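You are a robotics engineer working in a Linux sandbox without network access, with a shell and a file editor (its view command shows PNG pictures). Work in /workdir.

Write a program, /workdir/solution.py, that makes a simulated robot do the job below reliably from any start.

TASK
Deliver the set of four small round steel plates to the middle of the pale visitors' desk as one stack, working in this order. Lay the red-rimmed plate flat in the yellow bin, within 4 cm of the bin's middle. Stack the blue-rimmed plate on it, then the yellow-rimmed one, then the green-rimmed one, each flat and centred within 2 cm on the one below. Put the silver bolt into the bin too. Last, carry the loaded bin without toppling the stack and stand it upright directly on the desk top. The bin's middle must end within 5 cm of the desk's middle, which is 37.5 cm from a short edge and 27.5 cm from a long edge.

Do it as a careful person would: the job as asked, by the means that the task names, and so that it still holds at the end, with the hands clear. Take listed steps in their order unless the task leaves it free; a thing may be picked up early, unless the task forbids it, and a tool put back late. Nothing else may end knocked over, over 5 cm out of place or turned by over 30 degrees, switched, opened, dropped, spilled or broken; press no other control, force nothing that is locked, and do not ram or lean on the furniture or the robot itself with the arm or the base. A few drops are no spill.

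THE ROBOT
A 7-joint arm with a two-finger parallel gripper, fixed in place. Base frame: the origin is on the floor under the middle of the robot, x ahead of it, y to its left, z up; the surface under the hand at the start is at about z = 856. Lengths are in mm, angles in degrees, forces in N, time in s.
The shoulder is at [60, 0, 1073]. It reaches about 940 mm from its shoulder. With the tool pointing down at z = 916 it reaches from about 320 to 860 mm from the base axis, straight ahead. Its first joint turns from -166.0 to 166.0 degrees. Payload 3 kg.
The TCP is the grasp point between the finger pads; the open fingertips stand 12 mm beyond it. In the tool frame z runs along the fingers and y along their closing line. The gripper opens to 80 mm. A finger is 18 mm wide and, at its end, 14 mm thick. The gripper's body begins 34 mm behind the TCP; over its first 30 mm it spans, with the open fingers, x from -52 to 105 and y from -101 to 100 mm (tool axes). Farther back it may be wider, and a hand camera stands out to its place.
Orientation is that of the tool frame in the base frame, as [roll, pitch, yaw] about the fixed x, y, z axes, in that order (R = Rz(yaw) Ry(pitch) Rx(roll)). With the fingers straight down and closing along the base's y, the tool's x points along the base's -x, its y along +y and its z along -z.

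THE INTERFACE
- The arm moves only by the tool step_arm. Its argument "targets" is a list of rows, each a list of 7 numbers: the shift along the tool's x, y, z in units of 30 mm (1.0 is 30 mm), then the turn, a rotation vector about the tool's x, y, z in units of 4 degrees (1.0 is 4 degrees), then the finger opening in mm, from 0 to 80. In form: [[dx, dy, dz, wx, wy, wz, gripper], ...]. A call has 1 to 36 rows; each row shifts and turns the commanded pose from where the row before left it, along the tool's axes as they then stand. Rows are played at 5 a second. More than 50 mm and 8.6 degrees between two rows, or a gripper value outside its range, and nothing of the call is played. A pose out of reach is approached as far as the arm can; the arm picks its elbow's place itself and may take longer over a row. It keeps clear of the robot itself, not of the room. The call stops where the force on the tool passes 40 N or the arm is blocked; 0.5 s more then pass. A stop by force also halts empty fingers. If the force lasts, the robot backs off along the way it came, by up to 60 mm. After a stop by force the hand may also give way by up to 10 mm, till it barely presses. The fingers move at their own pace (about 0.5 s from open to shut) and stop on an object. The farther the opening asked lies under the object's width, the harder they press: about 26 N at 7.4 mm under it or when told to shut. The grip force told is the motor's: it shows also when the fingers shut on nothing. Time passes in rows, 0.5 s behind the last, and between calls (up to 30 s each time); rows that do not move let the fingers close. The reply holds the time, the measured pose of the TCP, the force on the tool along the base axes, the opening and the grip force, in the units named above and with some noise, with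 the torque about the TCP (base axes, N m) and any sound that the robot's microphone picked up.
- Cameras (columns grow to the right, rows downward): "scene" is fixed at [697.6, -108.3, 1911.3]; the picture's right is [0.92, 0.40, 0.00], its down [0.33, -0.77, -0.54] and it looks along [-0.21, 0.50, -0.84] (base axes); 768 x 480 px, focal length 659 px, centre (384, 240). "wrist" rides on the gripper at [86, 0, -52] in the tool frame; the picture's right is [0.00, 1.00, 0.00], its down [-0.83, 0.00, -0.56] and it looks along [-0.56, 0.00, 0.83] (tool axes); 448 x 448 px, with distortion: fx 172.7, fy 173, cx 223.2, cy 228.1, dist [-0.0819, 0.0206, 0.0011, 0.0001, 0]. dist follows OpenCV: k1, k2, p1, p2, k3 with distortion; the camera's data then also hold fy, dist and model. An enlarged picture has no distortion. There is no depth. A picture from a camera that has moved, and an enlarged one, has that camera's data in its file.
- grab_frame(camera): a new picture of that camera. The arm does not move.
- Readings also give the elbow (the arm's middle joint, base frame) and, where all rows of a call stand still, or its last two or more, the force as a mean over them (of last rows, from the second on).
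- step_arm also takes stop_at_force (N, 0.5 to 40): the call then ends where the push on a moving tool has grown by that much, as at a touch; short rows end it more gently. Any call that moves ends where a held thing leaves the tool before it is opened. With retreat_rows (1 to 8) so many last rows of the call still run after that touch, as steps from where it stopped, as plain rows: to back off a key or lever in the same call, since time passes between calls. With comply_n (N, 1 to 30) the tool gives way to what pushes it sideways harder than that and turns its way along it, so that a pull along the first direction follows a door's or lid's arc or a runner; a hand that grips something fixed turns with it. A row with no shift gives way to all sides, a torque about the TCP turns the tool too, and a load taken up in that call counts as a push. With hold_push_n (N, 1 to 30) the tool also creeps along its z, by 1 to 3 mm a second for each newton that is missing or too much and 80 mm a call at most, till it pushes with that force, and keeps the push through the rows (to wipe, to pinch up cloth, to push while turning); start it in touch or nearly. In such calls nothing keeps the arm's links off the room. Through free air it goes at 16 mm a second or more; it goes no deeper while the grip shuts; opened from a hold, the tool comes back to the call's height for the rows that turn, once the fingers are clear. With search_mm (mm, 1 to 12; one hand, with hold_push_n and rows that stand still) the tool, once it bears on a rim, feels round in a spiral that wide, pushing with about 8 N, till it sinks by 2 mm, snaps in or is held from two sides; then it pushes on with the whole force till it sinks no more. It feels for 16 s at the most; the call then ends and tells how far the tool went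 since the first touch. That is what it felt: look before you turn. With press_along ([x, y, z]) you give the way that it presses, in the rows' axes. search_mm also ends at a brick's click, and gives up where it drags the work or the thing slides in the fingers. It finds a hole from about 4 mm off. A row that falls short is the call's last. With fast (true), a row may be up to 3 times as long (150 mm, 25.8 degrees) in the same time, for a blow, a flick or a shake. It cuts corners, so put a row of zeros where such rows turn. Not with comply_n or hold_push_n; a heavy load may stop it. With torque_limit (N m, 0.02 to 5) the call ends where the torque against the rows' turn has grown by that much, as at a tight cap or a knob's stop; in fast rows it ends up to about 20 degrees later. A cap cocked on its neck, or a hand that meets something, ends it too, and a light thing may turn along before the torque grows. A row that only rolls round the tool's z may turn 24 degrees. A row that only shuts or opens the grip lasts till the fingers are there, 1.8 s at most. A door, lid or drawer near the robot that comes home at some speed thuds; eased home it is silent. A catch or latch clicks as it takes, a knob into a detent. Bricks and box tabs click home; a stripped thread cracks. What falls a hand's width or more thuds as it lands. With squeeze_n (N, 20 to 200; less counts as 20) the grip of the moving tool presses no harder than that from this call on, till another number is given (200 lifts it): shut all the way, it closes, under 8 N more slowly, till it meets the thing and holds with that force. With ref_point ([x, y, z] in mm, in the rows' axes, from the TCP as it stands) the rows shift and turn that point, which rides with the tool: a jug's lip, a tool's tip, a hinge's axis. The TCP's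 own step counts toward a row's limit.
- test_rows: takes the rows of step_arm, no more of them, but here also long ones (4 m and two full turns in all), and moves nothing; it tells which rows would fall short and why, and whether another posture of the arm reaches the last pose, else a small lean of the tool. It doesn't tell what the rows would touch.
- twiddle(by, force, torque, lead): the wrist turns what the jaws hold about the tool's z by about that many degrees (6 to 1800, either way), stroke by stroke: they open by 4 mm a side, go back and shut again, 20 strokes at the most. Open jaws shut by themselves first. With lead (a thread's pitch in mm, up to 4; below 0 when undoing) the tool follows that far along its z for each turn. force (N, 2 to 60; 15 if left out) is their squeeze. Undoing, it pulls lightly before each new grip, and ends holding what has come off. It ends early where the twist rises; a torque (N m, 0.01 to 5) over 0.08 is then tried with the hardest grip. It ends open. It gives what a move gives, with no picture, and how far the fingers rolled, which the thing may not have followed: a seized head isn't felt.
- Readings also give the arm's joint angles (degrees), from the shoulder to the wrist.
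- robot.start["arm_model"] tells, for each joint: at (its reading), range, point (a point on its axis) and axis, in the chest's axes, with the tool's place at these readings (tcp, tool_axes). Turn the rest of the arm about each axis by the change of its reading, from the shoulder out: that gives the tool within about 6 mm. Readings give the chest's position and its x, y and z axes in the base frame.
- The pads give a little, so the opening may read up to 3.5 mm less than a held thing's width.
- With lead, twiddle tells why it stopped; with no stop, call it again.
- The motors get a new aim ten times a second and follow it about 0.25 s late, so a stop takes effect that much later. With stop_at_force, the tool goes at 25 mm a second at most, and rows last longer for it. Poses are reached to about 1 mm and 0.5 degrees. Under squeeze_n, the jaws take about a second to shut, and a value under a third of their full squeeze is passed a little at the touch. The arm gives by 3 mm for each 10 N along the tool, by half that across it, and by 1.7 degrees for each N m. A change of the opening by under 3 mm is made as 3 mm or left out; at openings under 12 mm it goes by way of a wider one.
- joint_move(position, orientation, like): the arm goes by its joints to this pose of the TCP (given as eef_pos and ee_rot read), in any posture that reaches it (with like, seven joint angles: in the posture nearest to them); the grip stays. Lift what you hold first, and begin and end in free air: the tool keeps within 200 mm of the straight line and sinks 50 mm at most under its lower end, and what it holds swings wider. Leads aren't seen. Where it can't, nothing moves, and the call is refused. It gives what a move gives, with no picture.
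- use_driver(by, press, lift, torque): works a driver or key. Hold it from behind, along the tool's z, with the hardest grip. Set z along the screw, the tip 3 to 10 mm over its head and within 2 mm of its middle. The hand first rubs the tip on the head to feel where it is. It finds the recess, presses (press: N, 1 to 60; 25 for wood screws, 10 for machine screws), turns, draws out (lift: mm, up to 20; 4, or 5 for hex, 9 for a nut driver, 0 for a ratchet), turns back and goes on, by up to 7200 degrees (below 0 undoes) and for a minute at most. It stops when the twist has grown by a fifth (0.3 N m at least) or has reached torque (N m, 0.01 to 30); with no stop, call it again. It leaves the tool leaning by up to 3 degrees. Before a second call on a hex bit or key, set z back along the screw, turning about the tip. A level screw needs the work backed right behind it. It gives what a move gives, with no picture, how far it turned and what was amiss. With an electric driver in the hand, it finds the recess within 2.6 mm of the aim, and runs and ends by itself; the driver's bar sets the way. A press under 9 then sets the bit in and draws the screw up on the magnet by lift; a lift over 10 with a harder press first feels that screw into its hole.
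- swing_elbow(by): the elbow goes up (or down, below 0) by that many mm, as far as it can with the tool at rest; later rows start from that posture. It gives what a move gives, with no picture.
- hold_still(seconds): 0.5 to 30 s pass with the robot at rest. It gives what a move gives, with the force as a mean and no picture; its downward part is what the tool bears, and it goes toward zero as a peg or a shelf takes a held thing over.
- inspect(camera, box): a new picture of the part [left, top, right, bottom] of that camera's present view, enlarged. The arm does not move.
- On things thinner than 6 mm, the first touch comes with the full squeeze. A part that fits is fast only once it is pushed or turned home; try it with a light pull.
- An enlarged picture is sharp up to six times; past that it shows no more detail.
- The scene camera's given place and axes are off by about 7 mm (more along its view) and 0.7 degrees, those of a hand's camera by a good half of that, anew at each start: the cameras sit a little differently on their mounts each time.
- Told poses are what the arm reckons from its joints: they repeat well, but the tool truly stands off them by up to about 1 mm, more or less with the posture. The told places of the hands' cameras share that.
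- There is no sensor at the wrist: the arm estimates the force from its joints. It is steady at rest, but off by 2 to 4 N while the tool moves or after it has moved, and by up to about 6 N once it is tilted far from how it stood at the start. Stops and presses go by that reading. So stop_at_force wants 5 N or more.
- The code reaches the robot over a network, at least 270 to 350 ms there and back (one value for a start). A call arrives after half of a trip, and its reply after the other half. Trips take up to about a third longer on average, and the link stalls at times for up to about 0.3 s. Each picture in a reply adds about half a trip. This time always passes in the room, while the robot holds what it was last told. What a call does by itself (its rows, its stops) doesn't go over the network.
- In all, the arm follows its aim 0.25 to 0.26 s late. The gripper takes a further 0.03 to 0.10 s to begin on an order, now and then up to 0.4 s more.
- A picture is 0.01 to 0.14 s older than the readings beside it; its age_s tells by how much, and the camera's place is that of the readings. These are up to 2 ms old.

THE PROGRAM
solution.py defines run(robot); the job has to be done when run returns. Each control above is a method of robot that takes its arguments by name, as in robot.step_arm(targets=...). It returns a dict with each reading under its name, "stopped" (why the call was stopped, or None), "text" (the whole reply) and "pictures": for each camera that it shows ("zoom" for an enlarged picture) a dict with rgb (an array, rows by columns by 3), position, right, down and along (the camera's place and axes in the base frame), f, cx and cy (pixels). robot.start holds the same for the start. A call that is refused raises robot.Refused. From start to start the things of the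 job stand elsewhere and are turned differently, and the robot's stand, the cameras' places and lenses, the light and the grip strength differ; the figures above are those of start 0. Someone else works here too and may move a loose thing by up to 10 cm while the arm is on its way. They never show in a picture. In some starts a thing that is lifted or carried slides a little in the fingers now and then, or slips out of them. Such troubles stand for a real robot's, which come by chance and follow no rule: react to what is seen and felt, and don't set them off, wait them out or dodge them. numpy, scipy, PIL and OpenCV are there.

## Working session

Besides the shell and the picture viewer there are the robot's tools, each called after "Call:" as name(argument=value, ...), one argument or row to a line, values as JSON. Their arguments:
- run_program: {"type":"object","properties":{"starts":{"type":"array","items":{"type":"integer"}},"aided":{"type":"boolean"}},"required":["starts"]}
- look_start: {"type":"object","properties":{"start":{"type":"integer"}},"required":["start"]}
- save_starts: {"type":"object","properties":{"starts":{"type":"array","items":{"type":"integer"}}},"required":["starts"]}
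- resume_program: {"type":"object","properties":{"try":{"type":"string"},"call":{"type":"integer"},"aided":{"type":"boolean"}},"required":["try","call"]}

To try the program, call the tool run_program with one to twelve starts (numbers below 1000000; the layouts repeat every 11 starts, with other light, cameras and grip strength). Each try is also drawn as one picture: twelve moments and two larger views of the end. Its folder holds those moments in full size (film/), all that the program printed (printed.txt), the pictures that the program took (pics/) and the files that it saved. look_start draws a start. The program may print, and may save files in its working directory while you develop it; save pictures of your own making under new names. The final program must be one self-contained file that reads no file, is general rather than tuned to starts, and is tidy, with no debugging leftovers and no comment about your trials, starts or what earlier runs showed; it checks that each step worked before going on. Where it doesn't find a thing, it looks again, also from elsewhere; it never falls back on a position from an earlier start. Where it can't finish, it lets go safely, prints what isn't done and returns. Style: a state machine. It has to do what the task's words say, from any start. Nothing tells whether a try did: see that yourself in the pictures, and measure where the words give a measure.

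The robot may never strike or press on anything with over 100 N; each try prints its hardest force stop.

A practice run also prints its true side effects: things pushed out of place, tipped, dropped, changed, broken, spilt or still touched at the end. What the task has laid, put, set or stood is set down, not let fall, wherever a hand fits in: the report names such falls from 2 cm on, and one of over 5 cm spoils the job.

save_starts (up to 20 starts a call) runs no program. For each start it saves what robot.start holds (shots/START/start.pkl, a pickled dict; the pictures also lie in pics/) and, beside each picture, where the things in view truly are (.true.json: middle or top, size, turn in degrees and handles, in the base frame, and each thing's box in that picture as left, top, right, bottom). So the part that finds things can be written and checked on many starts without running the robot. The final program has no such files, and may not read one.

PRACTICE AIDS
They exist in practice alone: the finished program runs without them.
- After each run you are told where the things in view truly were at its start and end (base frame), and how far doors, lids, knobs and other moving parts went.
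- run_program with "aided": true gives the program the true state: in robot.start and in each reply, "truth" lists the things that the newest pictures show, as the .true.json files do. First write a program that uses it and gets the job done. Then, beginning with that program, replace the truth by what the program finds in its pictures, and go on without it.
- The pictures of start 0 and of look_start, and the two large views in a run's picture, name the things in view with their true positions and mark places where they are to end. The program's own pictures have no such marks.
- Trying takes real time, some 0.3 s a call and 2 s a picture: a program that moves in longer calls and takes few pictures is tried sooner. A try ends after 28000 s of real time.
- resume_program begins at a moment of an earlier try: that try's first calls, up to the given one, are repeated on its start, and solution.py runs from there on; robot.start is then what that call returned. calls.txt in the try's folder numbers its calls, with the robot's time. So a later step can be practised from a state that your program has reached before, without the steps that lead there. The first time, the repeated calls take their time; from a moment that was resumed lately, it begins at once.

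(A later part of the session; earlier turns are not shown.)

```bash
cd /workdir && head -c 29000 src/e_job.py
```

```text
# ---------------------------------------------------------------- the job

class State(Enum):
    """Each state is the method of Job with that name, which returns the next state."""
    FIND_DESK = "find_desk"
    SURVEY = "survey"
    DECIDE = "decide"
    SEARCH = "search"
    APPROACH = "approach"
    DRAG = "drag"
    GRIP = "grip"
    CARRY = "carry"
    SET_DOWN = "set_down"
    TURN_OVER = "turn_over"
    INSPECT = "inspect"
    GRIP_BIN = "grip_bin"
    CARRY_BIN = "carry_bin"
    RECOVER = "recover"
    GIVE_UP = "give_up"
    END = "end"


def discs(things, but):
    """The other things as seen from above, roughly, as discs (x, y, radius)."""
    rows = [[*thing.origin[:2], 23] for name, thing in things.items() if name not in (but, "bolt")]
    if "bolt" in things:
        rows += [[*things["bolt"].at([along, 0, 0])[:2], 5] for along in (-24, 0, 24)]
    return np.reshape(rows, (-1, 3))


class Job:
    # x, y and height from the desk's middle, yaw from the desk's, and pitch
    SURVEY_POSES = ((-110, 0, 340, 180, 0), (0, -130, 300, 270, -10), (70, 0, 260, 330, -25), (-70, 110, 320, 120, 0))
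    MOST_VISITS = 45   # of one state for one thing

    def __init__(self, robot):
        self.arm = Arm(robot)
        self.desk = self.tray = self.scale = self.clutter = None
        self.things = {}       # where the plates and the bolt were last known to be
        self.kinds = dict.fromkeys(COLOURS, PLATE) | {"bolt": BOLT}
        self.unsure = []       # which of them have to be looked for
        self.laid = []         # which of them have been set down in their places
        self.fallen = set()    # what has slipped from the hand; it is taken up again wherever it lies
        self.missed = set()    # plates in the bin that the fingers failed to take as they lie
        self.dragged = Counter()   # since the last good grip
        self.name = "desk"     # what is being worked on
        self.holding = False
        self.blocked = False   # the held thing didn't get to its place
        self.lean = 0          # of the hand on the thing
        self.aim = None        # the pose to grip at or to let go at
        self.target = None     # where the held thing is to lie
        self.handles = deque(HANDLES)   # the first is used, till it turns out to be barred
        self.handle = None     # where the bin is held
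        self.visits = Counter()

    def run(self):
        state = State.FIND_DESK
        while state is not State.END:
            self.visits[state, self.name] += 1
            if self.visits[state, self.name] > self.MOST_VISITS:
                state = State.GIVE_UP
            try:
                state = getattr(self, state.value)()
            except (Trouble, self.arm.robot.Refused) as trouble:
                print(f"{state.value} ({self.name}): {trouble}")
                state = State.END if state is State.GIVE_UP else State.RECOVER
        self.report()

    # ---- what is known

    @property
    def kind(self):
        return self.kinds[self.name]

    def in_bin(self, thing):
        return (np.abs(self.tray.local(thing.origin)[:2]) < [98, 73]).all()

    def ground(self, thing):
        if self.in_bin(thing):
            return self.tray.origin[2] + BIN_FLOOR
        x, y, _ = self.scale.local(thing.origin)
        return DESK_Z + SCALE_HEIGHT * (SCALE_BOX[0] < x < SCALE_BOX[1] and SCALE_BOX[2] < y < SCALE_BOX[3])

    def afloat(self, plate):
        """Whether a measured plate is higher than any could rest."""
        return plate.origin[2] - self.ground(plate) > (BIN_RIM if self.in_bin(plate) else BIN_SILL + 8)

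    def stack(self):
        return [name for name in self.laid if name in COLOURS]

    def waiting(self):
        return [name for name in (*COLOURS, "bolt") if name not in self.laid]

    def strays(self):
        """Plates that lie in the bin but are no part of the stack."""
        return [name for name, thing in self.things.items()
                if name in COLOURS and name not in self.laid and self.in_bin(thing)]

    def uppermost(self):
        """The strays on which no other lies, the highest first."""
        places = {name: self.things[name].origin for name in self.strays()}
        names = [name for name, place in places.items()
                 if not any(apart(other, place) < 50 and other[2] > place[2] + 3 for other in places.values())]
        return sorted(names, key=lambda name: -places[name][2])

    def delivered(self):
        return apart(self.tray.origin, self.desk.origin) < 25 and self.tray.level and self.tray.origin[2] == DESK_Z

    def points(self, but=(), above=0.0):
        """Points on all that stands on the desk."""
        parts = [thing.at(self.kinds[name].points) for name, thing in self.things.items() if name not in but]
        if "bin" not in but:
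            parts.append(self.tray.at(BIN_POINTS))
        points = np.vstack([*parts, self.scale.at(skin(SCALE_BOX, 7)), self.clutter])
        return points[points[:, 2] > above]

    def move_bin_to(self, tray):
        """Note a new place of the bin; what lies in it has gone along."""
        for name, thing in self.things.items():
            if self.tray and self.in_bin(thing):
                turn = tray.axes @ self.tray.axes.T
                self.things[name] = Thing(tray.at(self.tray.local(thing.origin)), turn @ thing.axes)
        self.tray = tray

    def settled(self, plate):
        """A measured plate, laid flat on the ground or on other plates where it nearly is."""
        ground = self.ground(plate)
        level = ground + PLATE_HEIGHT * max(0, round((plate.origin[2] - ground + 1) / PLATE_HEIGHT))
        return Thing(at_height(plate.origin, level), np.eye(3)) if plate.tilt < 7 else plate

    # ---- looking

    def viewpoint(self, point, yaw):
        x, y, height = self.desk.local(at_height(point, TRAVEL_Z) + 35 * unit(yaw))
        return hand_pose(self.desk.at([*np.clip((x, y), -DESK_HALF, DESK_HALF - 75), height]), yaw)

    def look_from(self, point, yaws):
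        """Whole and enlarged pictures of a point from some sides."""
        views = []
        for yaw in yaws:
            self.arm.travel(self.viewpoint(point, yaw))
            views += self.arm.look_closely(point)
        return views[::2], views[1::2]

    def look_round(self, point, turn=0):
        return self.look_from(point, bearing(point - SHOULDER) + np.array([120, 220, 320]) - turn % 100)

    def look_over_desk(self, attempt):
        """Pictures of the whole desk, from other places at each attempt."""
        views = []
        for x, y, height, yaw, pitch in self.SURVEY_POSES:
            place = self.desk.at([x, y, height]) + 40 * (attempt > 1) * unit(140 * attempt)
            self.arm.travel(hand_pose(place, self.desk.yaw + yaw, pitch))
            views.append(self.arm.look())
        return views

    def see_bolt(self, zoom, guess):
        return fit_bolt(zoom.without(self.points(["bolt"], guess[2] + 3)), guess)

    def see_again(self, name):
        """A thing near its last place, from where the hand is; a plate that one view can't tell is left as known."""
        thing = self.things[name]
        if name == "bolt":
            return self.see_bolt(self.arm.look_closely(thing.at(9 * UP), radius=50)[1], thing.origin)
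        if self.in_bin(thing) or self.kinds[name] is OVERTURNED:
            return thing
        views, outline = [self.arm.look()], OUTLINES[name]
        plate, support = fit_plate(views, outline, thing, ON_LEVEL)
        return plate if support >= 25 else find_plate(views, outline, thing, (130, 130), thing.origin[2], ON_LEVEL)

    def pick_out_plate(self, views):
        """The plate by its colour or, if that doesn't show, a steel disc that is none of the other plates."""
        others = discs(self.things, self.name)
        steep = self.tray.axes @ Rotation.from_euler("y", -68, degrees=True).as_matrix()
        propped = [Thing(place, steep) for place in self.tray.at(PROPS)]
        uncluttered, levels = [view.without(self.clutter) for view in views], DESK_Z + PLATE_HEIGHT * np.arange(6)
        for kind, outline in ((PLATE, OUTLINES[self.name]), (OVERTURNED, BACK)):
            guesses = plate_guesses(uncluttered, outline, self.desk, DESK_HALF - 20, levels)
            fits = [fit_leaning_plate(views, outline, guess) for guess in guesses]
            fits.append(best_fit(views, outline, propped, ANYHOW))
            for plate, support in sorted(fits, key=lambda fit: -fit[1]):
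                if support < 40 or self.afloat(plate) or kind is OVERTURNED and crowding(plate.origin, others, 2) > 0:
                    continue
                plate, support = fit_leaning_plate(self.look_round(plate.origin)[1], outline, plate)
                if support >= 70 and not self.afloat(plate):
                    self.kinds[self.name] = kind
                    return self.settled(plate)
        return None

    def pick_out_bolt(self, views):
        for level in (DESK_Z, self.tray.origin[2] + BIN_FLOOR, DESK_Z + SCALE_HEIGHT):
            others = self.points(["bolt"], level + 3)
            for guess in bolt_guesses([view.without(others) for view in views], self.desk, level):
                if self.ground(Thing(guess, np.eye(3))) != level:
                    continue
                for yaw in bearing(guess - SHOULDER) + np.array([180, 300]):
                    bolt = self.see_bolt(self.look_from(guess, [yaw])[1][0], guess)
                    if bolt:
                        return bolt
        return None

    # ---- choosing poses

    def best_grip(self, name):
        """The best way to take a thing in hand, as (cost, pose, yaw, lean), or None."""
        kind, thing = self.kinds[name], self.things[name]
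        if name in self.missed:
            return None
        if name == "bolt":
            yaws = [(thing.yaw + side + skew, abs(skew) / 3)
                    for side in (0, 180) for skew in (0, -15, 15, -30, 30, -42, 42)]
            leans, final = (0, 15, -15, 25, -25, -32, -38), self.tray.yaw + 270
        else:
            yaws = [(self.tray.yaw + turn, 0) for turn in range(0, 360, 10)]
            leans, final = (0, 12, -12, 22, -22, 32, -32), self.tray.yaw + 90
        options = []
        for (yaw, cost), lean in itertools.product(yaws, leans):
            pose = grip_pose(kind, thing, yaw, lean)
            slant = 180 - tool_frame(pose).tilt
            cost += abs(pose[5] - hand_pose(self.tray.origin, final)[5]) / 40 + (12 + abs(lean) / 3) * (lean != 0)
            if slant < 45:
                options.append((cost + max(0, slant - 30), pose, yaw, lean))
        closing = hand_boxes(*np.linspace(kind.opening, kind.widths[1], 3))
        return Room(self.desk, self.points([name])).choose(options, closing)

    def places_in_bin(self):
        """Ways to lay the held thing in its place, as (cost, pose, place)."""
        if self.name == "bolt":
            spots = [*itertools.product(range(-64, -44, 4), range(-38, -18, 4), (0, 4), (-20, -10, 0, 10, 20)),
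                     *itertools.product(range(-60, 61, 10), range(-50, 51, 10), (10, 19), (-45, 0, 45, 90))]
            places = [(drop ** 2 / 4, self.tray.at([x, y, BIN_FLOOR + drop]), 270 + turn) for x, y, drop, turn in spots]
        else:
            spots = [(shift, self.tray.at(STACK_PLACE - shift * unit(90))) for shift in range(0, 41, 8)]
            if self.stack():
                spots = [(0, self.things[self.stack()[-1]].at(PLATE_HEIGHT * UP))]
            places = [(cost + abs(turn) / 2, spot, 90 + turn) for cost, spot in spots for turn in (0, -8, 8, -16, 16)]
        return [self.way_to_lay(cost, place, self.tray.yaw + turn) for cost, place, turn in places]

    def free_spots(self, near):
        """Spots on the desk where a thing is easy to take, as (cost, spot)."""
        spots = plan_grid(self.desk, DESK_HALF - 100, 25, DESK_Z).reshape(-1, 3)
        room = apart(self.points([self.name], DESK_Z + 8)[::5, None], spots).min(0)
        return [(apart(spot, near) / 40 + max(0, 150 - free) / 5, spot) for spot, free in zip(spots, room)
                if free > 55 and overreach(hand_pose(spot + 100 * UP, 0)) < -10]

    def places_aside(self):
        """Ways to put the held thing on the desk, as (cost, poses, place); an overturned plate needs room to turn."""
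        spots, yaw = self.free_spots(self.arm.pose[:3]), self.arm.pose[5]
        if self.kind is not OVERTURNED:
            return [self.way_to_lay(cost + abs(turn) / 30, spot, yaw + turn)
                    for cost, spot in spots for turn in (0, -45, 45)]
        ways = [self.way_to_lay(cost + abs(turn) / 10, spot, bearing(spot - SHOULDER) + 260 + turn)
                for cost, spot in spots for turn in range(-60, 61, 30)]
        return [(cost, [stroke_pose(place, *end) for end in STROKE], place) for cost, _, place in ways]

    def way_to_lay(self, cost, place, yaw):
        thing = Thing(place, turned(yaw))
        return cost, grip_pose(self.kind, thing, yaw, self.lean), thing

    def presses(self, plate):
        """Ways to set the shut fingertips on a plate's hub, as (cost, pose)."""
        spots = np.vstack([PLATE_HEIGHT * UP, circle(10, PLATE_HEIGHT, 6), circle(18, PLATE_HEIGHT, 12)])
        options = []
        for spot, turn, roll in itertools.product(spots, range(0, 180, 15), (0, -8, 8, -15, 15)):
            pose = hand_pose(plate.at(spot), self.tray.yaw + 90 + turn, roll=180 + roll)
            pose = shifted(pose, 14 * unit(abs(roll))[1] * UP - 12 * tool_frame(pose).axes[:, 2])
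            options.append((np.linalg.norm(spot[:2]) / 4 + abs(roll) / 3 + turn / 90, pose))
        return options

    def toil(self, things, name):
        """How far a plate in the bin is from where the fingers get round it, counting what is in their way there."""
        bays, finger, others = self.tray.at(BAYS), 34 * self.tray.axes[:, 0], discs(things, name)
        in_the_way = crowding(bays, others, 30) + sum(crowding(bays + side * finger, others, 10) for side in (1, -1))
        return np.min(apart(bays, things[name].origin) + 4 * in_the_way)

    def drags(self):
        """Short drags as (cost, name, shift): on the desk toward free ground, in the bin so that a plate comes free."""
        options, names = [], self.uppermost() or [self.name]
        for name in names:
            plate = self.things[name]
            ends = plate.origin + np.vstack([circle(length, 0, 24) for length in (7, 15, 25, 36)])
            if self.in_bin(plate):
                ends = self.tray.at(np.clip(self.tray.local(ends), (-68, -43, 0), (68, 43, 99)))
                outcomes = [self.things | {name: replace(plate, origin=end)} for end in ends]
                costs = [min(self.toil(things, freed) for freed in names) for things in outcomes]
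            else:
                _, goal = min(self.free_spots(plate.origin), key=lambda spot: spot[0], default=(0, self.desk.origin))
                costs = apart(ends, goal)
            costs += sum(crowding(spots, discs(self.things, name), 30) for spots in (ends, (ends + plate.origin) / 2))
            options += [(cost + 8 * self.dragged[name], name, at_height(end - plate.origin, 0))
                        for cost, end in zip(costs, ends) if apart(end, plate.origin) > 5]
        return sorted(options, key=lambda option: option[0])

    def wall_grip(self, tray):
        return grip_pose(replace(PLATE, tips=-12), Thing(tray.at(self.handle), tray.axes), tray.yaw + 180, 0)

    # ---- the states

    def find_desk(self):
        start = self.arm.robot.start["pictures"]
        views = [self.arm.view(start["wrist"]), View(start["scene"], Calibration())]
        self.desk = find_desk(views)
        for side in (115, 230, 345):
            if self.desk is None:
                here = self.arm.pose[:3]
                self.arm.travel(hand_pose(here, bearing(here - SHOULDER) + side))
                views.append(self.arm.look())
                self.desk = find_desk([views[1], views[-1]])
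        return State.SURVEY if self.desk else State.GIVE_UP

    def survey(self):
        """See the whole desk, and learn the camera's error from what the views have in common."""
        views = self.look_over_desk(self.visits[State.SURVEY, self.name])
        desk = find_desk(views)
        if desk is None:
            return State.SURVEY
        self.desk = desk
        balance_colours(views, desk)
        fit_outlines(views, [(desk, OUTLINES["desk"], UPRIGHT)], (30, 20, 12, 8, 5))
        plates = {name: find_plate(views, OUTLINES[name], desk, DESK_HALF, DESK_Z, ON_LEVEL)
                  for name in COLOURS if name not in self.laid}
        plates = {name: plate for name, plate in plates.items() if plate}
        models = [(plate, OUTLINES[name], ON_LEVEL) for name, plate in plates.items()]
        fit_outlines(views, [(desk, OUTLINES["desk"], UPRIGHT), *models], (8, 6, 4, 3, 2, 2), calibrate=True)
        tray = stand_bin(views, guess_bin(views, desk), may_lean="bin" in self.fallen)
        if tray is None:
            return State.SURVEY
        self.move_bin_to(tray)
        self.things.update(plates)
        self.scale = self.scale or self.tray
        self.clutter = np.empty((0, 3))
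        self.clutter = find_clutter(views, desk, self.points())
        if "bolt" not in self.things:
            bolt = self.pick_out_bolt(views)
            self.things.update({"bolt": bolt} if bolt else {})
        self.unsure += [name for name in self.waiting() if name not in self.things]
        return State.INSPECT

    def decide(self):
        if self.unsure:
            self.name = self.unsure[0]
            return State.SEARCH
        if self.waiting():
            names = self.uppermost() or self.waiting()[:1]
            self.name = next(filter(self.best_grip, names), names[0])
            return State.APPROACH
        self.name = "bin"
        return State.END if self.delivered() and "bin" not in self.fallen else State.GRIP_BIN

    def search(self):
        """Look for a thing from several sides: round its last place, then all over the desk."""
        pick_out = self.pick_out_bolt if self.name == "bolt" else self.pick_out_plate
        last, found = self.things.get(self.name), None
        for attempt in range(2, 7):
            found = found or last and pick_out(self.look_round(last.origin, 35 * (attempt - 2))[0])
            found = found or pick_out(self.look_over_desk(attempt))
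        if found is None:
            return State.GIVE_UP
        self.things[self.name] = found
        self.unsure = [name for name in self.unsure if name != self.name]
        if self.name == "bolt" and self.in_bin(found) and "bolt" not in self.fallen:
            self.laid.append("bolt")
        return State.INSPECT

    def approach(self):
        """Come down over the thing in stages, and see at each that it is still there."""
        kind, thing = self.kind, self.things[self.name]
        self.fallen.discard(self.name)
        option = self.best_grip(self.name)
        if option is None:
            return State.SEARCH if self.name == "bolt" else State.DRAG
        _, self.aim, yaw, self.lean = option
        self.arm.travel(np.r_[at_height(self.aim, TRAVEL_Z), self.aim[3:]])
        for height in kind.stages:
            self.arm.move(shifted(self.aim, height * UP), opening=kind.opening, step=height / 3 + 12)
            seen = self.see_again(self.name)
            if seen is None:
                raise Trouble("it isn't where it was")
            self.things[self.name] = seen
            if apart(seen.origin, thing.origin) > 7:
                return State.APPROACH
            self.aim = grip_pose(kind, seen, yaw, self.lean)
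        self.arm.move(shifted(self.aim, 14 * UP), step=17)
        return State.GRIP

    def drag(self):
        """Slide a plate to where the fingers get round it, or out of the way of another."""
        if self.strays() and self.stack() and self.dragged.total() >= 5:
            self.laid.remove(self.stack()[-1])
            self.dragged.clear()
            return State.DECIDE
        for _, name, shift in self.drags()[:90:3]:
            plate, points = self.things[name], self.points([name])
            sinking = (plate.origin[2] - self.ground(plate)) * UP * (not plate.level)
            room = Room(self.desk, np.vstack([points, points - shift + sinking]))
            option = room.choose(self.presses(plate), hand_boxes(0), wanted=6)
            if option:
                break
        else:
            raise Trouble("there is no room for the hand")
        pose = option[1]
        self.dragged[name] += 1
        self.missed.discard(name)
        self.unsure = [name] + [other for other in self.strays() if other != name
                                and apart(self.things[other].origin, plate.origin + shift / 2) < 65]
        self.arm.travel(np.r_[at_height(pose, TRAVEL_Z), pose[3:]])
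        self.arm.move(shifted(pose, 25 * UP), opening=0, step=25)
        self.arm.feel_to(shifted(pose, -5 * UP), slack=25)
        self.arm.wipe(shift)
        self.arm.move(shifted(self.arm.pose, 30 * UP), step=10)
        self.things[name] = replace(plate, origin=plate.origin + shift)
        return State.DECIDE

    def grip(self):
        if self.name in self.strays():
            self.missed.add(self.name)
        self.arm.feel_to(self.aim, slack=3.5)
        self.arm.set_fingers(0)
        self.check_grip(self.kind.widths)
        self.holding, self.blocked = True, False
        self.missed.clear()
        self.dragged.clear()
        return State.CARRY

    def check_grip(self, widths):
        if not widths[0] < self.arm.gap < widths[1]:
            raise Slipped(f"the fingers are {self.arm.gap:.0f} mm apart")

    def carry(self):
        """Bring the held thing over its place or, if it can't go there yet, over a free spot."""
        kind = self.kind
        load = tool_frame(grip_pose(kind, Thing(np.zeros(3), np.eye(3)), 0, self.lean)).local(kind.points)
        boxes = np.vstack([hand_boxes(kind.release), np.c_[load.min(0), load.max(0)][None]])
        option = None
        due = self.name == self.waiting()[0] and self.strays() in ([], [self.name])
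        if due and kind is not OVERTURNED and self.lean == 0 and not self.blocked:
            options = self.places_in_bin()
            level = min(place.origin[2] for *_, place in options)
            option = Room(self.desk, self.points([self.name], level + 2)).choose(options, boxes)
            if option is None and self.stack():
                self.laid.remove(self.stack()[-1])
        room = Room(self.desk, self.points([self.name]))
        option = option or room.choose(self.places_aside(), boxes, wanted=20)
        if option is None:
            return State.GIVE_UP
        self.target = option[2]
        self.aim = grip_pose(kind, self.target, self.target.yaw, self.lean)
        way = room.route(self.arm.pose, self.aim, boxes, self.tray.at(PORCH) if self.in_bin(self.target) else None)
        self.arm.move(*way)
        self.check_grip(kind.widths)
        return State.SET_DOWN

    def set_down(self):
        self.arm.feel_to(shifted(self.aim, -0.5 * UP), slack=6)
        self.check_grip(self.kind.widths)
        self.arm.set_fingers(self.kind.release)
        self.holding = False
        if self.name == "bolt":
            self.target.origin = at_height(self.target.origin, self.ground(self.target))
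        self.things[self.name] = self.target
        if self.in_bin(self.target):
            self.laid.append(self.name)
        return State.TURN_OVER if self.kind is OVERTURNED else State.INSPECT

    def turn_over(self):
        """Stand an overturned plate on its rim, and draw it over that, so that it turns on between the fingers."""
        lying, standing = (stroke_pose(self.target, *end) for end in STROKE)
        self.arm.move(shifted(lying, 6 * UP))
        self.arm.feel_to(lying, slack=3)
        self.arm.set_fingers(0, squeeze=20)
        self.check_grip(OVERTURNED.widths)
        self.arm.move(shifted(lying, 10 * UP), shifted(standing, 8 * UP), turn=6)
        self.arm.feel_to(shifted(standing, -4 * UP), slack=12)
        rim = shifted(self.arm.pose, -(FLANGE_RADIUS + 2.5) * UP)
        self.arm.move(*[shifted(rim, FLANGE_RADIUS * self.target.axes @ [-np.sin(angle), 0, np.cos(angle)])
                        for angle in np.radians(range(0, 41, 5))])
        self.arm.set_fingers(OVERTURNED.release)
        return State.SEARCH

    def inspect(self):
        """See where the bin is, and whether all that was laid in it lies as it should."""
        views, zooms = self.look_from(self.tray.at(STACK_PLACE) + 20 * UP, self.tray.yaw + np.array([90, 180]))
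        tray = stand_bin(views, self.tray, may_lean="bin" in self.fallen)
        if tray is None:
            return State.SURVEY
        self.move_bin_to(tray)
        if not self.tray.level:
            return State.DECIDE
        self.measure_stack(zooms)
        self.judge_stack()
        if "bolt" in self.laid:
            guesses = [self.things["bolt"].origin, *self.tray.at([(-45, y, BIN_FLOOR) for y in (-20, 20)])]
            zooms.insert(0, self.arm.look_closely(guesses[0])[1])
            bolt = next(filter(None, itertools.starmap(self.see_bolt, itertools.product(zooms, guesses))), None)
            if bolt and self.in_bin(bolt):
                self.things["bolt"] = bolt
            elif not self.waiting():
                self.doubt("bolt")
        return State.DECIDE

    def measure_stack(self, views):
        """Find the stacked plates anew from the top down; one that doesn't show lies under the next."""
        upper = None
        for name in reversed(self.stack()):
            last = self.things[name]
            level = last.origin[2]
            strays = [self.things[stray].origin for stray in self.strays()]
            if upper or any(apart(stray, last.origin) < 50 and stray[2] > level - 8 for stray in strays):
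                under = at_height((upper or last).origin, level)
                guesses = [Thing(place, np.eye(3)) for place in (last.origin, *under + circle(12, 0, 6))]
                plate, support = best_fit(views, RIMS[name], guesses, ON_LEVEL)
                upper = self.things[name] = plate if support >= 14 else Thing(under, np.eye(3))
                continue
            plate = find_plate(views, OUTLINES[name], self.tray, (100, 76), level, ANYHOW)
            if plate and plate.tilt < 7 and abs(plate.origin[2] - level) < 6:
                flat = Thing(at_height(plate.origin, level), np.eye(3))
                upper = self.things[name] = fit_plate(views, OUTLINES[name], flat, ON_LEVEL)[0]
            else:
                self.doubt(name)

    def judge_stack(self):
        """A plate that lies off the middle of what is below has to be laid anew, and so have those on it."""
        stack = self.stack()
        places = [self.tray.origin] + [self.things[name].origin for name in stack]
        for index in range(len(stack)):
            if apart(places[index], places[index + 1]) > (14 if index else 36):
                self.laid = [name for name in self.laid if name not in stack[index:]]
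                return

    def doubt(self, name):
        self.laid.remove(name)
        self.unsure.append(name)

    def grip_bin(self):
        """Take the bin by its wall, as far down as the plates let the inner finger go."""
        self.handle = self.handles[0]
        pose, normal = self.wall_grip(self.tray), self.tray.axes[:, 2]
        self.arm.travel(np.r_[at_height(pose, TRAVEL_Z), pose[3:]])
        self.arm.move(shifted(pose, 70 * normal), opening=20, step=30)
        tray, support = fit_bin([self.arm.look()], self.tray, UPRIGHT)
        if support < 150 or apart(tray.origin, self.tray.origin) > 7:
            return State.INSPECT
        self.arm.move(shifted(pose, 40 * normal), step=15)
        self.arm.feel_to(pose, slack=np.inf)
        short = (self.arm.pose - pose)[:3] @ normal
        if short > 14:
            self.handles.rotate(-1)
            raise Touched("the wall can't be taken there")
        if short > 2:
            self.handle = self.handle + (short + 1.5) * UP
            self.arm.move(self.wall_grip(self.tray))
        self.arm.set_fingers(0)
        self.check_grip(WALL_WIDTHS)
        self.holding = True
        return State.CARRY_BIN

    def carry_bin(self):
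        """Carry the bin slowly and low to the desk's middle, turned so that it and the hand have room there."""
        load = tool_frame(self.wall_grip(self.tray)).local(self.tray.at(BIN_POINTS))
        boxes = np.vstack([hand_boxes(20), np.c_[load.min(0), load.max(0)][None]])
        spots = [(0, self.desk.origin)] + [(7.5, self.desk.origin + shift) for shift in circle(15, 0, 6)]
        places = [(cost + abs(turn) / 4, Thing(spot, turned(self.tray.yaw + turn)))
                  for turn in range(-30, 31, 5) for cost, spot in spots]
        room = Room(self.desk, self.points([*self.things, "bin"]))
        option = roo
```

```bash
cd /workdir && tail -c +29001 src/e_job.py
```

```text
m.choose([(cost, self.wall_grip(place), place) for cost, place in places], boxes, wanted=25)
        if option is None:
            raise Trouble("there seems to be no room at the desk's middle")
        _, goal, place = option
        height = DESK_Z + SCALE_HEIGHT * (self.tray.origin[2] > DESK_Z) + 13
        lifted, over = (self.wall_grip(Thing(at_height(tray.origin, height), turned(tray.yaw)))
                        for tray in (self.tray, place))
        self.arm.move(lifted, step=3, turn=1.5)
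        self.check_grip(WALL_WIDTHS)
        self.arm.move(over, step=10, turn=1.5)
        self.arm.feel_to(goal, slack=30, force=13)
        self.check_grip(WALL_WIDTHS)
        self.arm.set_fingers(20)
        self.holding = False
        self.fallen.discard("bin")
        self.move_bin_to(place)
        self.arm.move(shifted(goal, 45 * UP), step=10)
        return State.INSPECT

    def recover(self):
        """Put aside what is still held, get the hand clear, and find out how things lie now."""
        if self.holding and self.name != "bin":
            kind = self.kind
            if kind.widths[0] < self.arm.gap < kind.widths[1]:
                self.blocked = True
                return State.CARRY
            self.things[self.name] = Thing(at_height(self.arm.pose, DESK_Z), np.eye(3))
        if self.holding:
            self.fallen.add(self.name)
        self.let_go()
        if self.clutter is None:
            return State.SURVEY if self.desk else State.FIND_DESK
        if self.name == "bin":
            return State.SURVEY
        return State.SEARCH if self.name in self.waiting() else State.INSPECT

    def let_go(self):
        """Lower what is held till it rests, open the fingers and take the hand away."""
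        if self.holding and self.arm.gap > 1:
            height = self.handle[2] if self.name == "bin" else self.kind.tips + 12
            self.arm.feel_to(np.r_[at_height(self.arm.pose, DESK_Z + height), self.arm.pose[3:]], slack=np.inf)
        if self.arm.opening == 0:
            self.arm.set_fingers(min(80, self.arm.gap + 12))
        self.holding = False
        self.arm.rise()

    def give_up(self):
        self.let_go()
        return State.END

    def report(self):
        missing = [f"the {name} isn't in the bin" if name == "bolt" else f"the {name}-rimmed plate isn't stacked"
                   for name in self.waiting()]
        if self.tray is None or not self.delivered():
            missing.append("the bin doesn't stand at the desk's middle")
        print("Not done: " + "; ".join(missing) if missing else "Done: the loaded bin stands at the desk's middle.")


def run(robot):
    Job(robot).run()
```

Call:
run_program(
  starts=[112,113,114,115,116,117,118,119,120,121,122,123],
)

```text
start 112: the program ran to its end; ended at 255 s after 148 calls; force stops 0; side effects: none; picture: runs/042_start112/film.png
truly, at the start (base frame, mm): stop disc middle [584.0, 437.0, 862.0], turned -76.0 degrees; mill bin top [723.0, 285.0, 879.0], turned -45.0 degrees; stop disc middle [501.0, 321.0, 862.0], turned -58.0 degrees; stop disc middle [436.0, 175.0, 862.0], turned -40.0 degrees; stop disc middle [402.0, 262.0, 862.0], turned 9.0 degrees; bolt middle [657.0, 529.0, 865.0], turned 106.0 degrees; worn end mill bin middle [724.0, 286.0, 910.0], turned -45.0 degrees; visitor counter top [501.0, 484.0, 856.0], turned -64.0 degrees
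truly, at the end (base frame, mm): stop disc middle [477.0, 485.0, 866.0], turned -74.0 degrees; mill bin top [503.0, 487.0, 860.0], turned -51.0 degrees; stop disc middle [478.0, 485.0, 878.0], turned -64.0 degrees; stop disc middle [477.0, 486.0, 890.0], turned -44.0 degrees; stop disc middle [477.0, 487.0, 902.0], turned 4.0 degrees; bolt middle [480.0, 427.0, 869.0], turned 128.0 degrees; worn end mill bin middle [503.0, 487.0, 891.0], turned -51.0 degrees; visitor counter top [501.0, 484.0, 856.0], turned -64.0 degrees; potted plant middle [296.0, 548.0, 933.0], turned -45.0 degrees; bowl of dried flowers middle [340.0, 685.0, 911.0], turned -45.0 degrees; leaflet box middle [540.0, 745.0, 886.0], turned -64.0 degrees; bench scale middle [710.0, 273.0, 865.0], turned -45.0 degrees; bench scale tare button middle [689.0, 173.0, 875.0], slid to -0.0 (shut 0.0, open 2.0)
truly, parts that move: bench scale tare button slides from 0 (shut) to 2 (open) mm: 0.2 at the start, -0 to 2 on the way, -0 at the end
Done: the loaded bin stands at the desk's middle.

start 113: the program ran to its end; ended at 262 s after 145 calls; force stops 0; side effects: none; picture: runs/042_start113/film.png
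truly, at the start (base frame, mm): stop disc middle [391.0, 353.0, 862.0], turned -22.0 degrees; mill bin top [750.0, 329.0, 879.0], turned -45.0 degrees; stop disc middle [481.0, 589.0, 862.0], turned 117.0 degrees; stop disc middle [498.0, 420.0, 862.0], turned -17.0 degrees; stop disc middle [464.0, 173.0, 862.0], turned -36.0 degrees; bolt middle [605.0, 419.0, 865.0], turned -131.0 degrees; worn end mill bin middle [750.0, 329.0, 910.0], turned -45.0 degrees; visitor counter top [536.0, 519.0, 856.0], turned -64.0 degrees; potted plant middle [323.0, 592.0, 933.0], turned -45.0 degrees
truly, at the end (base frame, mm): stop disc middle [511.0, 520.0, 866.0], turned -27.0 degrees; mill bin top [538.0, 522.0, 860.0], turned -51.0 degrees; stop disc middle [511.0, 520.0, 878.0], turned 108.0 degrees; stop disc middle [511.0, 520.0, 890.0], turned -27.0 degrees; stop disc middle [511.0, 519.0, 902.0], turned -39.0 degrees; bolt middle [510.0, 461.0, 869.0], turned -52.0 degrees; worn end mill bin middle [538.0, 522.0, 891.0], turned -51.0 degrees; visitor counter top [536.0, 519.0, 856.0], turned -64.0 degrees; potted plant middle [323.0, 592.0, 933.0], turned -45.0 degrees; bowl of dried flowers middle [367.0, 729.0, 911.0], turned -45.0 degrees; leaflet box middle [575.0, 780.0, 886.0], turned -64.0 degrees; bench scale middle [737.0, 316.0, 865.0], turned -45.0 degrees; bench scale tare button middle [715.0, 217.0, 875.0], slid to -0.0 (shut 0.0, open 2.0)
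truly, parts that move: bench scale tare button slides from 0 (shut) to 2 (open) mm: 0.2 at the start, -0 to 2 on the way, -0 at the end
Done: the loaded bin stands at the desk's middle.

start 114: the program ran to its end; ended at 257 s after 146 calls; force stops 0; side effects: none; picture: runs/042_start114/film.png
truly, at the start (base frame, mm): stop disc middle [535.0, 456.0, 862.0], turned -110.0 degrees; mill bin top [669.0, 295.0, 879.0], turned -45.0 degrees; stop disc middle [470.0, 333.0, 862.0], turned 100.0 degrees; stop disc middle [351.0, 348.0, 862.0], turned 3.0 degrees; stop disc middle [470.0, 172.0, 862.0], turned -94.0 degrees; bolt middle [684.0, 490.0, 865.0], turned 77.0 degrees; worn end mill bin middle [669.0, 295.0, 910.0], turned -45.0 degrees; visitor counter top [501.0, 484.0, 856.0], turned -64.0 degrees; potted plant middle [242.0, 556.0, 933.0], turned -45.0 degrees; bowl of dried flowers middle [286.0, 694.0, 911.0], turned -45.0 degrees
truly, at the end (base frame, mm): stop disc middle [477.0, 482.0, 866.0], turned -112.0 degrees; mill bin top [504.0, 488.0, 860.0], turned -45.0 degrees; stop disc middle [478.0, 481.0, 878.0], turned 100.0 degrees; stop disc middle [478.0, 480.0, 890.0], turned 3.0 degrees; stop disc middle [477.0, 480.0, 902.0], turned -94.0 degrees; bolt middle [481.0, 424.0, 869.0], turned 133.0 degrees; worn end mill bin middle [504.0, 488.0, 891.0], turned -45.0 degrees; visitor counter top [501.0, 484.0, 856.0], turned -64.0 degrees; potted plant middle [242.0, 556.0, 933.0], turned -45.0 degrees; bowl of dried flowers middle [286.0, 694.0, 911.0], turned -45.0 degrees; bench scale middle [656.0, 282.0, 865.0], turned -45.0 degrees; leaflet box middle [540.0, 745.0, 886.0], turned -64.0 degrees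; bench scale tare button middle [634.0, 182.0, 875.0], slid to -0.0 (shut 0.0, open 2.0)
truly, parts that move: bench scale tare button slides from 0 (shut) to 2 (open) mm: 0.2 at the start, -0 to 2 on the way, -0 at the end
Done: the loaded bin stands at the desk's middle.

start 115: the program ran to its end; ended at 226 s after 128 calls; force stops 0; side effects: none; picture: runs/042_start115/film.png
truly, at the start (base frame, mm): stop disc middle [404.0, 520.0, 862.0], turned -50.0 degrees; mill bin top [669.0, 269.0, 879.0], turned -45.0 degrees; stop disc middle [427.0, 339.0, 862.0], turned -24.0 degrees; stop disc middle [470.0, 196.0, 862.0], turned 34.0 degrees; stop disc middle [447.0, 30.0, 862.0], turned 128.0 degrees; bolt middle [561.0, 545.0, 865.0], turned -177.0 degrees; worn end mill bin middle [669.0, 269.0, 910.0], turned -45.0 degrees; visitor counter top [501.0, 413.0, 856.0], turned -64.0 degrees; potted plant middle [243.0, 531.0, 933.0], turned -45.0 degrees; bowl of dried flowers middle [286.0, 669.0, 911.0], turned -45.0 degrees
truly, at the end (base frame, mm): stop disc middle [479.0, 411.0, 866.0], turned -67.0 degrees; mill bin top [506.0, 416.0, 860.0], turned -45.0 degrees; stop disc middle [480.0, 412.0, 878.0], turned -23.0 degrees; stop disc middle [480.0, 412.0, 890.0], turned 4.0 degrees; stop disc middle [480.0, 411.0, 902.0], turned 128.0 degrees; bolt middle [485.0, 356.0, 869.0], turned 134.0 degrees; worn end mill bin middle [506.0, 416.0, 891.0], turned -45.0 degrees; visitor counter top [501.0, 413.0, 856.0], turned -64.0 degrees; potted plant middle [243.0, 531.0, 933.0], turned -45.0 degrees; bench scale middle [656.0, 256.0, 865.0], turned -45.0 degrees; bench scale tare button middle [634.0, 156.0, 875.0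], slid to -0.0 (shut 0.0, open 2.0); leaflet box middle [540.0, 674.0, 886.0], turned -64.0 degrees; bowl of dried flowers middle [286.0, 669.0, 911.0], turned -45.0 degrees
truly, parts that move: bench scale tare button slides from 0 (shut) to 2 (open) mm: 0.2 at the start, -0 to 2 on the way, -0 at the end
Done: the loaded bin stands at the desk's middle.

start 116: the program ran to its end; ended at 261 s after 147 calls; force stops 0; side effects: none; picture: runs/042_start116/film.png
truly, at the start (base frame, mm): stop disc middle [270.0, 317.0, 862.0], turned -131.0 degrees; mill bin top [631.0, 256.0, 879.0], turned -45.0 degrees; stop disc middle [404.0, 612.0, 862.0], turned -63.0 degrees; stop disc middle [423.0, 91.0, 862.0], turned -69.0 degrees; stop disc middle [387.0, 288.0, 862.0], turned -44.0 degrees; bolt middle [692.0, 531.0, 865.0], turned -115.0 degrees; worn end mill bin middle [631.0, 256.0, 910.0], turned -45.0 degrees; visitor counter top [466.0, 448.0, 856.0], turned -64.0 degrees; potted plant middle [204.0, 518.0, 933.0], turned -45.0 degrees; bowl of dried flowers middle [248.0, 655.0, 911.0], turned -45.0 degrees
truly, at the end (base frame, mm): stop disc middle [442.0, 446.0, 866.0], turned -141.0 degrees; mill bin top [470.0, 450.0, 860.0], turned -45.0 degrees; stop disc middle [442.0, 447.0, 878.0], turned -123.0 degrees; stop disc middle [442.0, 449.0, 890.0], turned -69.0 degrees; stop disc middle [441.0, 449.0, 902.0], turned -44.0 degrees; bolt middle [451.0, 389.0, 869.0], turned -47.0 degrees; worn end mill bin middle [470.0, 450.0, 891.0], turned -45.0 degrees; visitor counter top [466.0, 448.0, 856.0], turned -64.0 degrees; potted plant middle [204.0, 518.0, 933.0], turned -45.0 degrees; bowl of dried flowers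 middle [248.0, 655.0, 911.0], turned -45.0 degrees; bench scale middle [618.0, 243.0, 865.0], turned -45.0 degrees; leaflet box middle [505.0, 709.0, 886.0], turned -64.0 degrees; bench scale tare button middle [596.0, 144.0, 875.0], slid to -0.0 (shut 0.0, open 2.0)
truly, parts that move: bench scale tare button slides from 0 (shut) to 2 (open) mm: 0.2 at the start, -0 to 2 on the way, -0 at the end
Done: the loaded bin stands at the desk's middle.

start 117: the program ran to its end; ended at 225 s after 128 calls; force stops 0; side effects: none; picture: runs/042_start117/film.png
truly, at the start (base frame, mm): stop disc middle [411.0, 418.0, 862.0], turned 141.0 degrees; mill bin top [659.0, 284.0, 879.0], turned -45.0 degrees; stop disc middle [501.0, 534.0, 862.0], turned 56.0 degrees; stop disc middle [414.0, 266.0, 862.0], turned 27.0 degrees; stop disc middle [484.0, 181.0, 862.0], turned -127.0 degrees; bolt middle [484.0, 403.0, 865.0], turned -141.0 degrees; worn end mill bin middle [659.0, 285.0, 910.0], turned -45.0 degrees; visitor counter top [501.0, 484.0, 856.0], turned -64.0 degrees; bench scale tare button middle [624.0, 172.0, 875.0], slid to 0.2 (shut 0.0, open 2.0); bench scale middle [646.0, 272.0, 865.0], turned -45.0 degrees; potted plant middle [233.0, 547.0, 933.0], turned -45.0 degrees
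truly, at the end (base frame, mm): stop disc middle [477.0, 481.0, 866.0], turned 142.0 degrees; mill bin top [505.0, 487.0, 860.0], turned -45.0 degrees; stop disc middle [477.0, 481.0, 878.0], turned 57.0 degrees; stop disc middle [477.0, 481.0, 890.0], turned 23.0 degrees; stop disc middle [476.0, 480.0, 902.0], turned -177.0 degrees; bolt middle [483.0, 423.0, 869.0], turned 133.0 degrees; worn end mill bin middle [505.0, 487.0, 891.0], turned -45.0 degrees; visitor counter top [501.0, 484.0, 856.0], turned -64.0 degrees; potted plant middle [233.0, 547.0, 933.0], turned -45.0 degrees; bowl of dried flowers middle [276.0, 684.0, 911.0], turned -45.0 degrees; bench scale middle [646.0, 272.0, 865.0], turned -45.0 degrees; leaflet box middle [540.0, 745.0, 886.0], turned -64.0 degrees; bench scale tare button middle [624.0, 172.0, 875.0], slid to -0.0 (shut 0.0, open 2.0)
truly, parts that move: bench scale tare button slides from 0 (shut) to 2 (open) mm: 0.2 at the start, -0 to 2 on the way, -0 at the end
Done: the loaded bin stands at the desk's middle.

start 118: the program ran to its end; ended at 367 s after 208 calls; force stops 0; side effects: none; picture: runs/042_start118/film.png
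truly, at the start (base frame, mm): stop disc middle [515.0, 320.0, 862.0], turned -85.0 degrees; mill bin top [756.0, 253.0, 879.0], turned -45.0 degrees; stop disc middle [612.0, 561.0, 862.0], turned -145.0 degrees; stop disc middle [401.0, 248.0, 862.0], turned -24.0 degrees; stop disc middle [581.0, 172.0, 862.0], turned -78.0 degrees; bolt middle [707.0, 567.0, 865.0], turned 153.0 degrees; worn end mill bin middle [756.0, 253.0, 910.0], turned -45.0 degrees; visitor counter top [537.0, 448.0, 856.0], turned -64.0 degrees
truly, at the end (base frame, mm): stop disc middle [511.0, 449.0, 866.0], turned -90.0 degrees; mill bin top [539.0, 451.0, 860.0], turned -50.0 degrees; stop disc middle [512.0, 449.0, 878.0], turned -162.0 degrees; stop disc middle [511.0, 449.0, 890.0], turned -29.0 degrees; stop disc middle [510.0, 449.0, 902.0], turned -133.0 degrees; bolt middle [519.0, 387.0, 869.0], turned 128.0 degrees; worn end mill bin middle [539.0, 451.0, 891.0], turned -50.0 degrees; visitor counter top [537.0, 448.0, 856.0], turned -64.0 degrees; potted plant middle [329.0, 515.0, 933.0], turned -45.0 degrees; bowl of dried flowers middle [373.0, 653.0, 911.0], turned -45.0 degrees; leaflet box middle [575.0, 709.0, 886.0], turned -64.0 degrees; bench scale middle [743.0, 240.0, 865.0], turned -45.0 degrees; bench scale tare button middle [721.0, 140.0, 875.0], slid to -0.0 (shut 0.0, open 2.0)
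truly, parts that move: bench scale tare button slides from 0 (shut) to 2 (open) mm: 0.2 at the start, -0 to 2 on the way, -0 at the end
carry (yellow): stopped in row 6: the held thing left the tool; the commanded pose is now the measured one
carry (bolt): stopped in row 5: the held thing left the tool; the commanded pose is now the measured one
Done: the loaded bin stands at the desk's middle.

start 119: the program ran to its end; ended at 217 s after 128 calls; force stops 0; side effects: none; picture: runs/042_start119/film.png
truly, at the start (base frame, mm): stop disc middle [582.0, 564.0, 862.0], turned -107.0 degrees; mill bin top [728.0, 352.0, 879.0], turned -45.0 degrees; stop disc middle [436.0, 518.0, 862.0], turned 132.0 degrees; stop disc middle [420.0, 222.0, 862.0], turned -63.0 degrees; stop disc middle [396.0, 338.0, 862.0], turned 72.0 degrees; bolt middle [514.0, 616.0, 865.0], turned 105.0 degrees; worn end mill bin middle [728.0, 352.0, 910.0], turned -45.0 degrees; visitor counter top [501.0, 554.0, 856.0], turned -64.0 degrees; potted plant middle [301.0, 614.0, 933.0], turned -45.0 degrees
truly, at the end (base frame, mm): stop disc middle [478.0, 555.0, 866.0], turned -116.0 degrees; mill bin top [506.0, 557.0, 860.0], turned -50.0 degrees; stop disc middle [479.0, 557.0, 878.0], turned 98.0 degrees; stop disc middle [480.0, 557.0, 890.0], turned -72.0 degrees; stop disc middle [479.0, 558.0, 902.0], turned 63.0 degrees; bolt middle [484.0, 498.0, 869.0], turned 129.0 degrees; worn end mill bin middle [506.0, 557.0, 891.0], turned -50.0 degrees; potted plant middle [301.0, 614.0, 933.0], turned -45.0 degrees; bowl of dried flowers middle [344.0, 752.0, 911.0], turned -45.0 degrees; leaflet box middle [540.0, 815.0, 886.0], turned -64.0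 degrees; bench scale middle [715.0, 339.0, 865.0], turned -45.0 degrees; bench scale tare button middle [693.0, 239.0, 875.0], slid to -0.0 (shut 0.0, open 2.0)
truly, parts that move: bench scale tare button slides from 0 (shut) to 2 (open) mm: 0.2 at the start, -0 to 2 on the way, -0 at the end
Done: the loaded bin stands at the desk's middle.

start 120: the program ran to its end; ended at 228 s after 129 calls; force stops 0; side effects: none; picture: runs/042_start120/film.png
truly, at the start (base frame, mm): stop disc middle [356.0, 632.0, 862.0], turned 59.0 degrees; mill bin top [672.0, 337.0, 879.0], turned -45.0 degrees; stop disc middle [479.0, 391.0, 862.0], turned -97.0 degrees; stop disc middle [407.0, 175.0, 862.0], turned 128.0 degrees; stop disc middle [509.0, 198.0, 862.0], turned -51.0 degrees; bolt middle [417.0, 525.0, 865.0], turned 79.0 degrees; worn end mill bin middle [672.0, 337.0, 910.0], turned -45.0 degrees; visitor counter top [501.0, 484.0, 856.0], turned -64.0 degrees; potted plant middle [244.0, 600.0, 933.0], turned -45.0 degrees; bowl of dried flowers middle [288.0, 737.0, 911.0], turned -45.0 degrees
truly, at the end (base frame, mm): stop disc middle [476.0, 481.0, 866.0], turned -141.0 degrees; mill bin top [505.0, 486.0, 860.0], turned -45.0 degrees; stop disc middle [475.0, 481.0, 878.0], turned -97.0 degrees; stop disc middle [474.0, 481.0, 890.0], turned 128.0 degrees; stop disc middle [474.0, 479.0, 902.0], turned -102.0 degrees; bolt middle [484.0, 423.0, 869.0], turned 134.0 degrees; worn end mill bin middle [505.0, 486.0, 891.0], turned -45.0 degrees; visitor counter top [501.0, 484.0, 856.0], turned -64.0 degrees; potted plant middle [244.0, 600.0, 933.0], turned -45.0 degrees; bench scale middle [659.0, 324.0, 865.0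], turned -45.0 degrees; leaflet box middle [540.0, 745.0, 886.0], turned -64.0 degrees; bench scale tare button middle [637.0, 224.0, 875.0], slid to -0.0 (shut 0.0, open 2.0); bowl of dried flowers middle [288.0, 737.0, 911.0], turned -45.0 degrees
truly, parts that move: bench scale tare button slides from 0 (shut) to 2 (open) mm: 0.2 at the start, -0 to 2 on the way, -0 at the end
Done: the loaded bin stands at the desk's middle.

start 121: the program ran to its end; ended at 353 s after 199 calls; force stops 0; side effects: none; picture: runs/042_start121/film.png
truly, at the start (base frame, mm): stop disc middle [349.0, 530.0, 862.0], turned -151.0 degrees; mill bin top [708.0, 371.0, 879.0], turned -45.0 degrees; stop disc middle [515.0, 582.0, 862.0], turned -4.0 degrees; stop disc middle [413.0, 246.0, 862.0], turned -5.0 degrees; stop disc middle [496.0, 282.0, 862.0], turned 147.0 degrees; bolt middle [430.0, 438.0, 865.0], turned 142.0 degrees; worn end mill bin middle [709.0, 371.0, 910.0], turned -45.0 degrees; visitor counter top [536.0, 519.0, 856.0], turned -64.0 degrees; potted plant middle [282.0, 633.0, 933.0], turned -45.0 degrees; bowl of dried flowers middle [325.0, 771.0, 911.0], turned -45.0 degrees
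truly, at the end (base frame, mm): stop disc middle [510.0, 519.0, 866.0], turned 49.0 degrees; mill bin top [538.0, 522.0, 860.0], turned -45.0 degrees; stop disc middle [510.0, 520.0, 878.0], turned -4.0 degrees; stop disc middle [511.0, 520.0, 890.0], turned -5.0 degrees; stop disc middle [510.0, 521.0, 902.0], turned 112.0 degrees; bolt middle [519.0, 462.0, 869.0], turned 134.0 degrees; worn end mill bin middle [538.0, 522.0, 891.0], turned -45.0 degrees; visitor counter top [536.0, 519.0, 856.0], turned -64.0 degrees; potted plant middle [282.0, 633.0, 933.0], turned -45.0 degrees; bench scale middle [696.0, 358.0, 865.0], turned -45.0 degrees; leaflet box middle [575.0, 780.0, 886.0], turned -64.0 degrees; bench scale tare button middle [674.0, 258.0, 875.0], slid to -0.0 (shut 0.0, open 2.0); bowl of dried flowers middle [325.0, 771.0, 911.0], turned -45.0 degrees
truly, parts that move: bench scale tare button slides from 0 (shut) to 2 (open) mm: 0.2 at the start, -0 to 2 on the way, -0 at the end
carry (green): stopped in row 5: the held thing left the tool; the commanded pose is now the measured one
carry (green): stopped in row 5: the held thing left the tool; the commanded pose is now the measured one
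Done: the loaded bin stands at the desk's middle.

start 122: the program ran to its end; ended at 311 s after 173 calls; force stops 0; side effects: none; picture: runs/042_start122/film.png
truly, at the start (base frame, mm): stop disc middle [292.0, 520.0, 862.0], turned 52.0 degrees; mill bin top [668.0, 340.0, 879.0], turned -45.0 degrees; stop disc middle [553.0, 414.0, 862.0], turned 119.0 degrees; stop disc middle [371.0, 226.0, 862.0], turned -158.0 degrees; stop disc middle [453.0, 97.0, 862.0], turned 23.0 degrees; bolt middle [693.0, 614.0, 865.0], turned -90.0 degrees; worn end mill bin middle [669.0, 340.0, 910.0], turned -45.0 degrees; visitor counter top [501.0, 484.0, 856.0], turned -64.0 degrees; bench scale tare button middle [633.0, 228.0, 875.0], slid to 0.2 (shut 0.0, open 2.0); bench scale middle [655.0, 327.0, 865.0], turned -45.0 degrees
truly, at the end (base frame, mm): stop disc middle [477.0, 480.0, 866.0], turned 54.0 degrees; mill bin top [505.0, 485.0, 860.0], turned -46.0 degrees; stop disc middle [477.0, 478.0, 878.0], turned 118.0 degrees; stop disc middle [476.0, 477.0, 890.0], turned -157.0 degrees; stop disc middle [475.0, 477.0, 902.0], turned 22.0 degrees; bolt middle [483.0, 420.0, 869.0], turned -47.0 degrees; worn end mill bin middle [505.0, 485.0, 891.0], turned -46.0 degrees; visitor counter top [501.0, 484.0, 856.0], turned -64.0 degrees; potted plant middle [241.0, 603.0, 933.0], turned -45.0 degrees; bench scale middle [655.0, 327.0, 865.0], turned -45.0 degrees; bench scale tare button middle [633.0, 228.0, 875.0], slid to -0.0 (shut 0.0, open 2.0); leaflet box middle [540.0, 745.0, 886.0], turned -64.0 degrees; bowl of dried flowers middle [285.0, 740.0, 911.0], turned -45.0 degrees
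truly, parts that move: bench scale tare button slides from 0 (shut) to 2 (open) mm: 0.2 at the start, -0 to 2 on the way, -0 at the end
Done: the loaded bin stands at the desk's middle.

start 123: the program ran to its end; ended at 258 s after 145 calls; force stops 0; side effects: none; picture: runs/042_start123/film.png
truly, at the start (base frame, mm): stop disc middle [584.0, 437.0, 862.0], turned -76.0 degrees; mill bin top [723.0, 285.0, 879.0], turned -45.0 degrees; stop disc middle [501.0, 320.0, 862.0], turned -58.0 degrees; stop disc middle [436.0, 175.0, 862.0], turned -40.0 degrees; stop disc middle [402.0, 262.0, 862.0], turned 9.0 degrees; bolt middle [658.0, 529.0, 865.0], turned 106.0 degrees; worn end mill bin middle [724.0, 285.0, 910.0], turned -45.0 degrees; visitor counter top [501.0, 484.0, 856.0], turned -64.0 degrees; potted plant middle [296.0, 548.0, 933.0], turned -45.0 degrees; bowl of dried flowers middle [340.0, 685.0, 911.0], turned -45.0 degrees
truly, at the end (base frame, mm): stop disc middle [478.0, 484.0, 866.0], turned -73.0 degrees; mill bin top [506.0, 485.0, 860.0], turned -51.0 degrees; stop disc middle [478.0, 484.0, 878.0], turned -64.0 degrees; stop disc middle [479.0, 484.0, 890.0], turned -45.0 degrees; stop disc middle [479.0, 484.0, 902.0], turned 4.0 degrees; bolt middle [481.0, 427.0, 869.0], turned 128.0 degrees; worn end mill bin middle [506.0, 485.0, 891.0], turned -51.0 degrees; visitor counter top [501.0, 484.0, 856.0], turned -64.0 degrees; potted plant middle [296.0, 548.0, 933.0], turned -45.0 degrees; bowl of dried flowers middle [340.0, 685.0, 911.0], turned -45.0 degrees; leaflet box middle [540.0, 745.0, 886.0], turned -64.0 degrees; bench scale middle [711.0, 272.0, 865.0], turned -45.0 degrees;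 bench scale tare button middle [689.0, 173.0, 875.0], slid to -0.0 (shut 0.0, open 2.0)
truly, parts that move: bench scale tare button slides from 0 (shut) to 2 (open) mm: 0.2 at the start, -0 to 2 on the way, -0 at the end
Done: the loaded bin stands at the desk's middle.
```

```bash
cd /workdir && ls runs | head -20; ls runs/042_start121; grep -rl "tare" --include=*.txt --include=*.md --include=*.py . | head -20; cat runs/042_start121/printed.txt
```

```text
002_start0
003_start0
004_start0
005_start0
006_start8
007_start0
008_start0
008_start1
008_start2
009_start0
009_start2
010_start10
010_start11
010_start12
010_start13
010_start14
010_start3
010_start4
010_start5
010_start6
calls.txt
film
film.png
pics
printed.txt
solution.py
./exp_head.py
./runs/003_start0/printed.txt
./runs/007_start0/solution.py
./runs/007_start0/printed.txt
./runs/006_start8/solution.py
./runs/006_start8/printed.txt
./runs/004_start0/solution.py
./runs/004_start0/printed.txt
./runs/005_start0/solution.py
./runs/005_start0/printed.txt
carry (green): stopped in row 5: the held thing left the tool; the commanded pose is now the measured one
carry (green): stopped in row 5: the held thing left the tool; the commanded pose is now the measured one
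Done: the loaded bin stands at the desk's middle.
```

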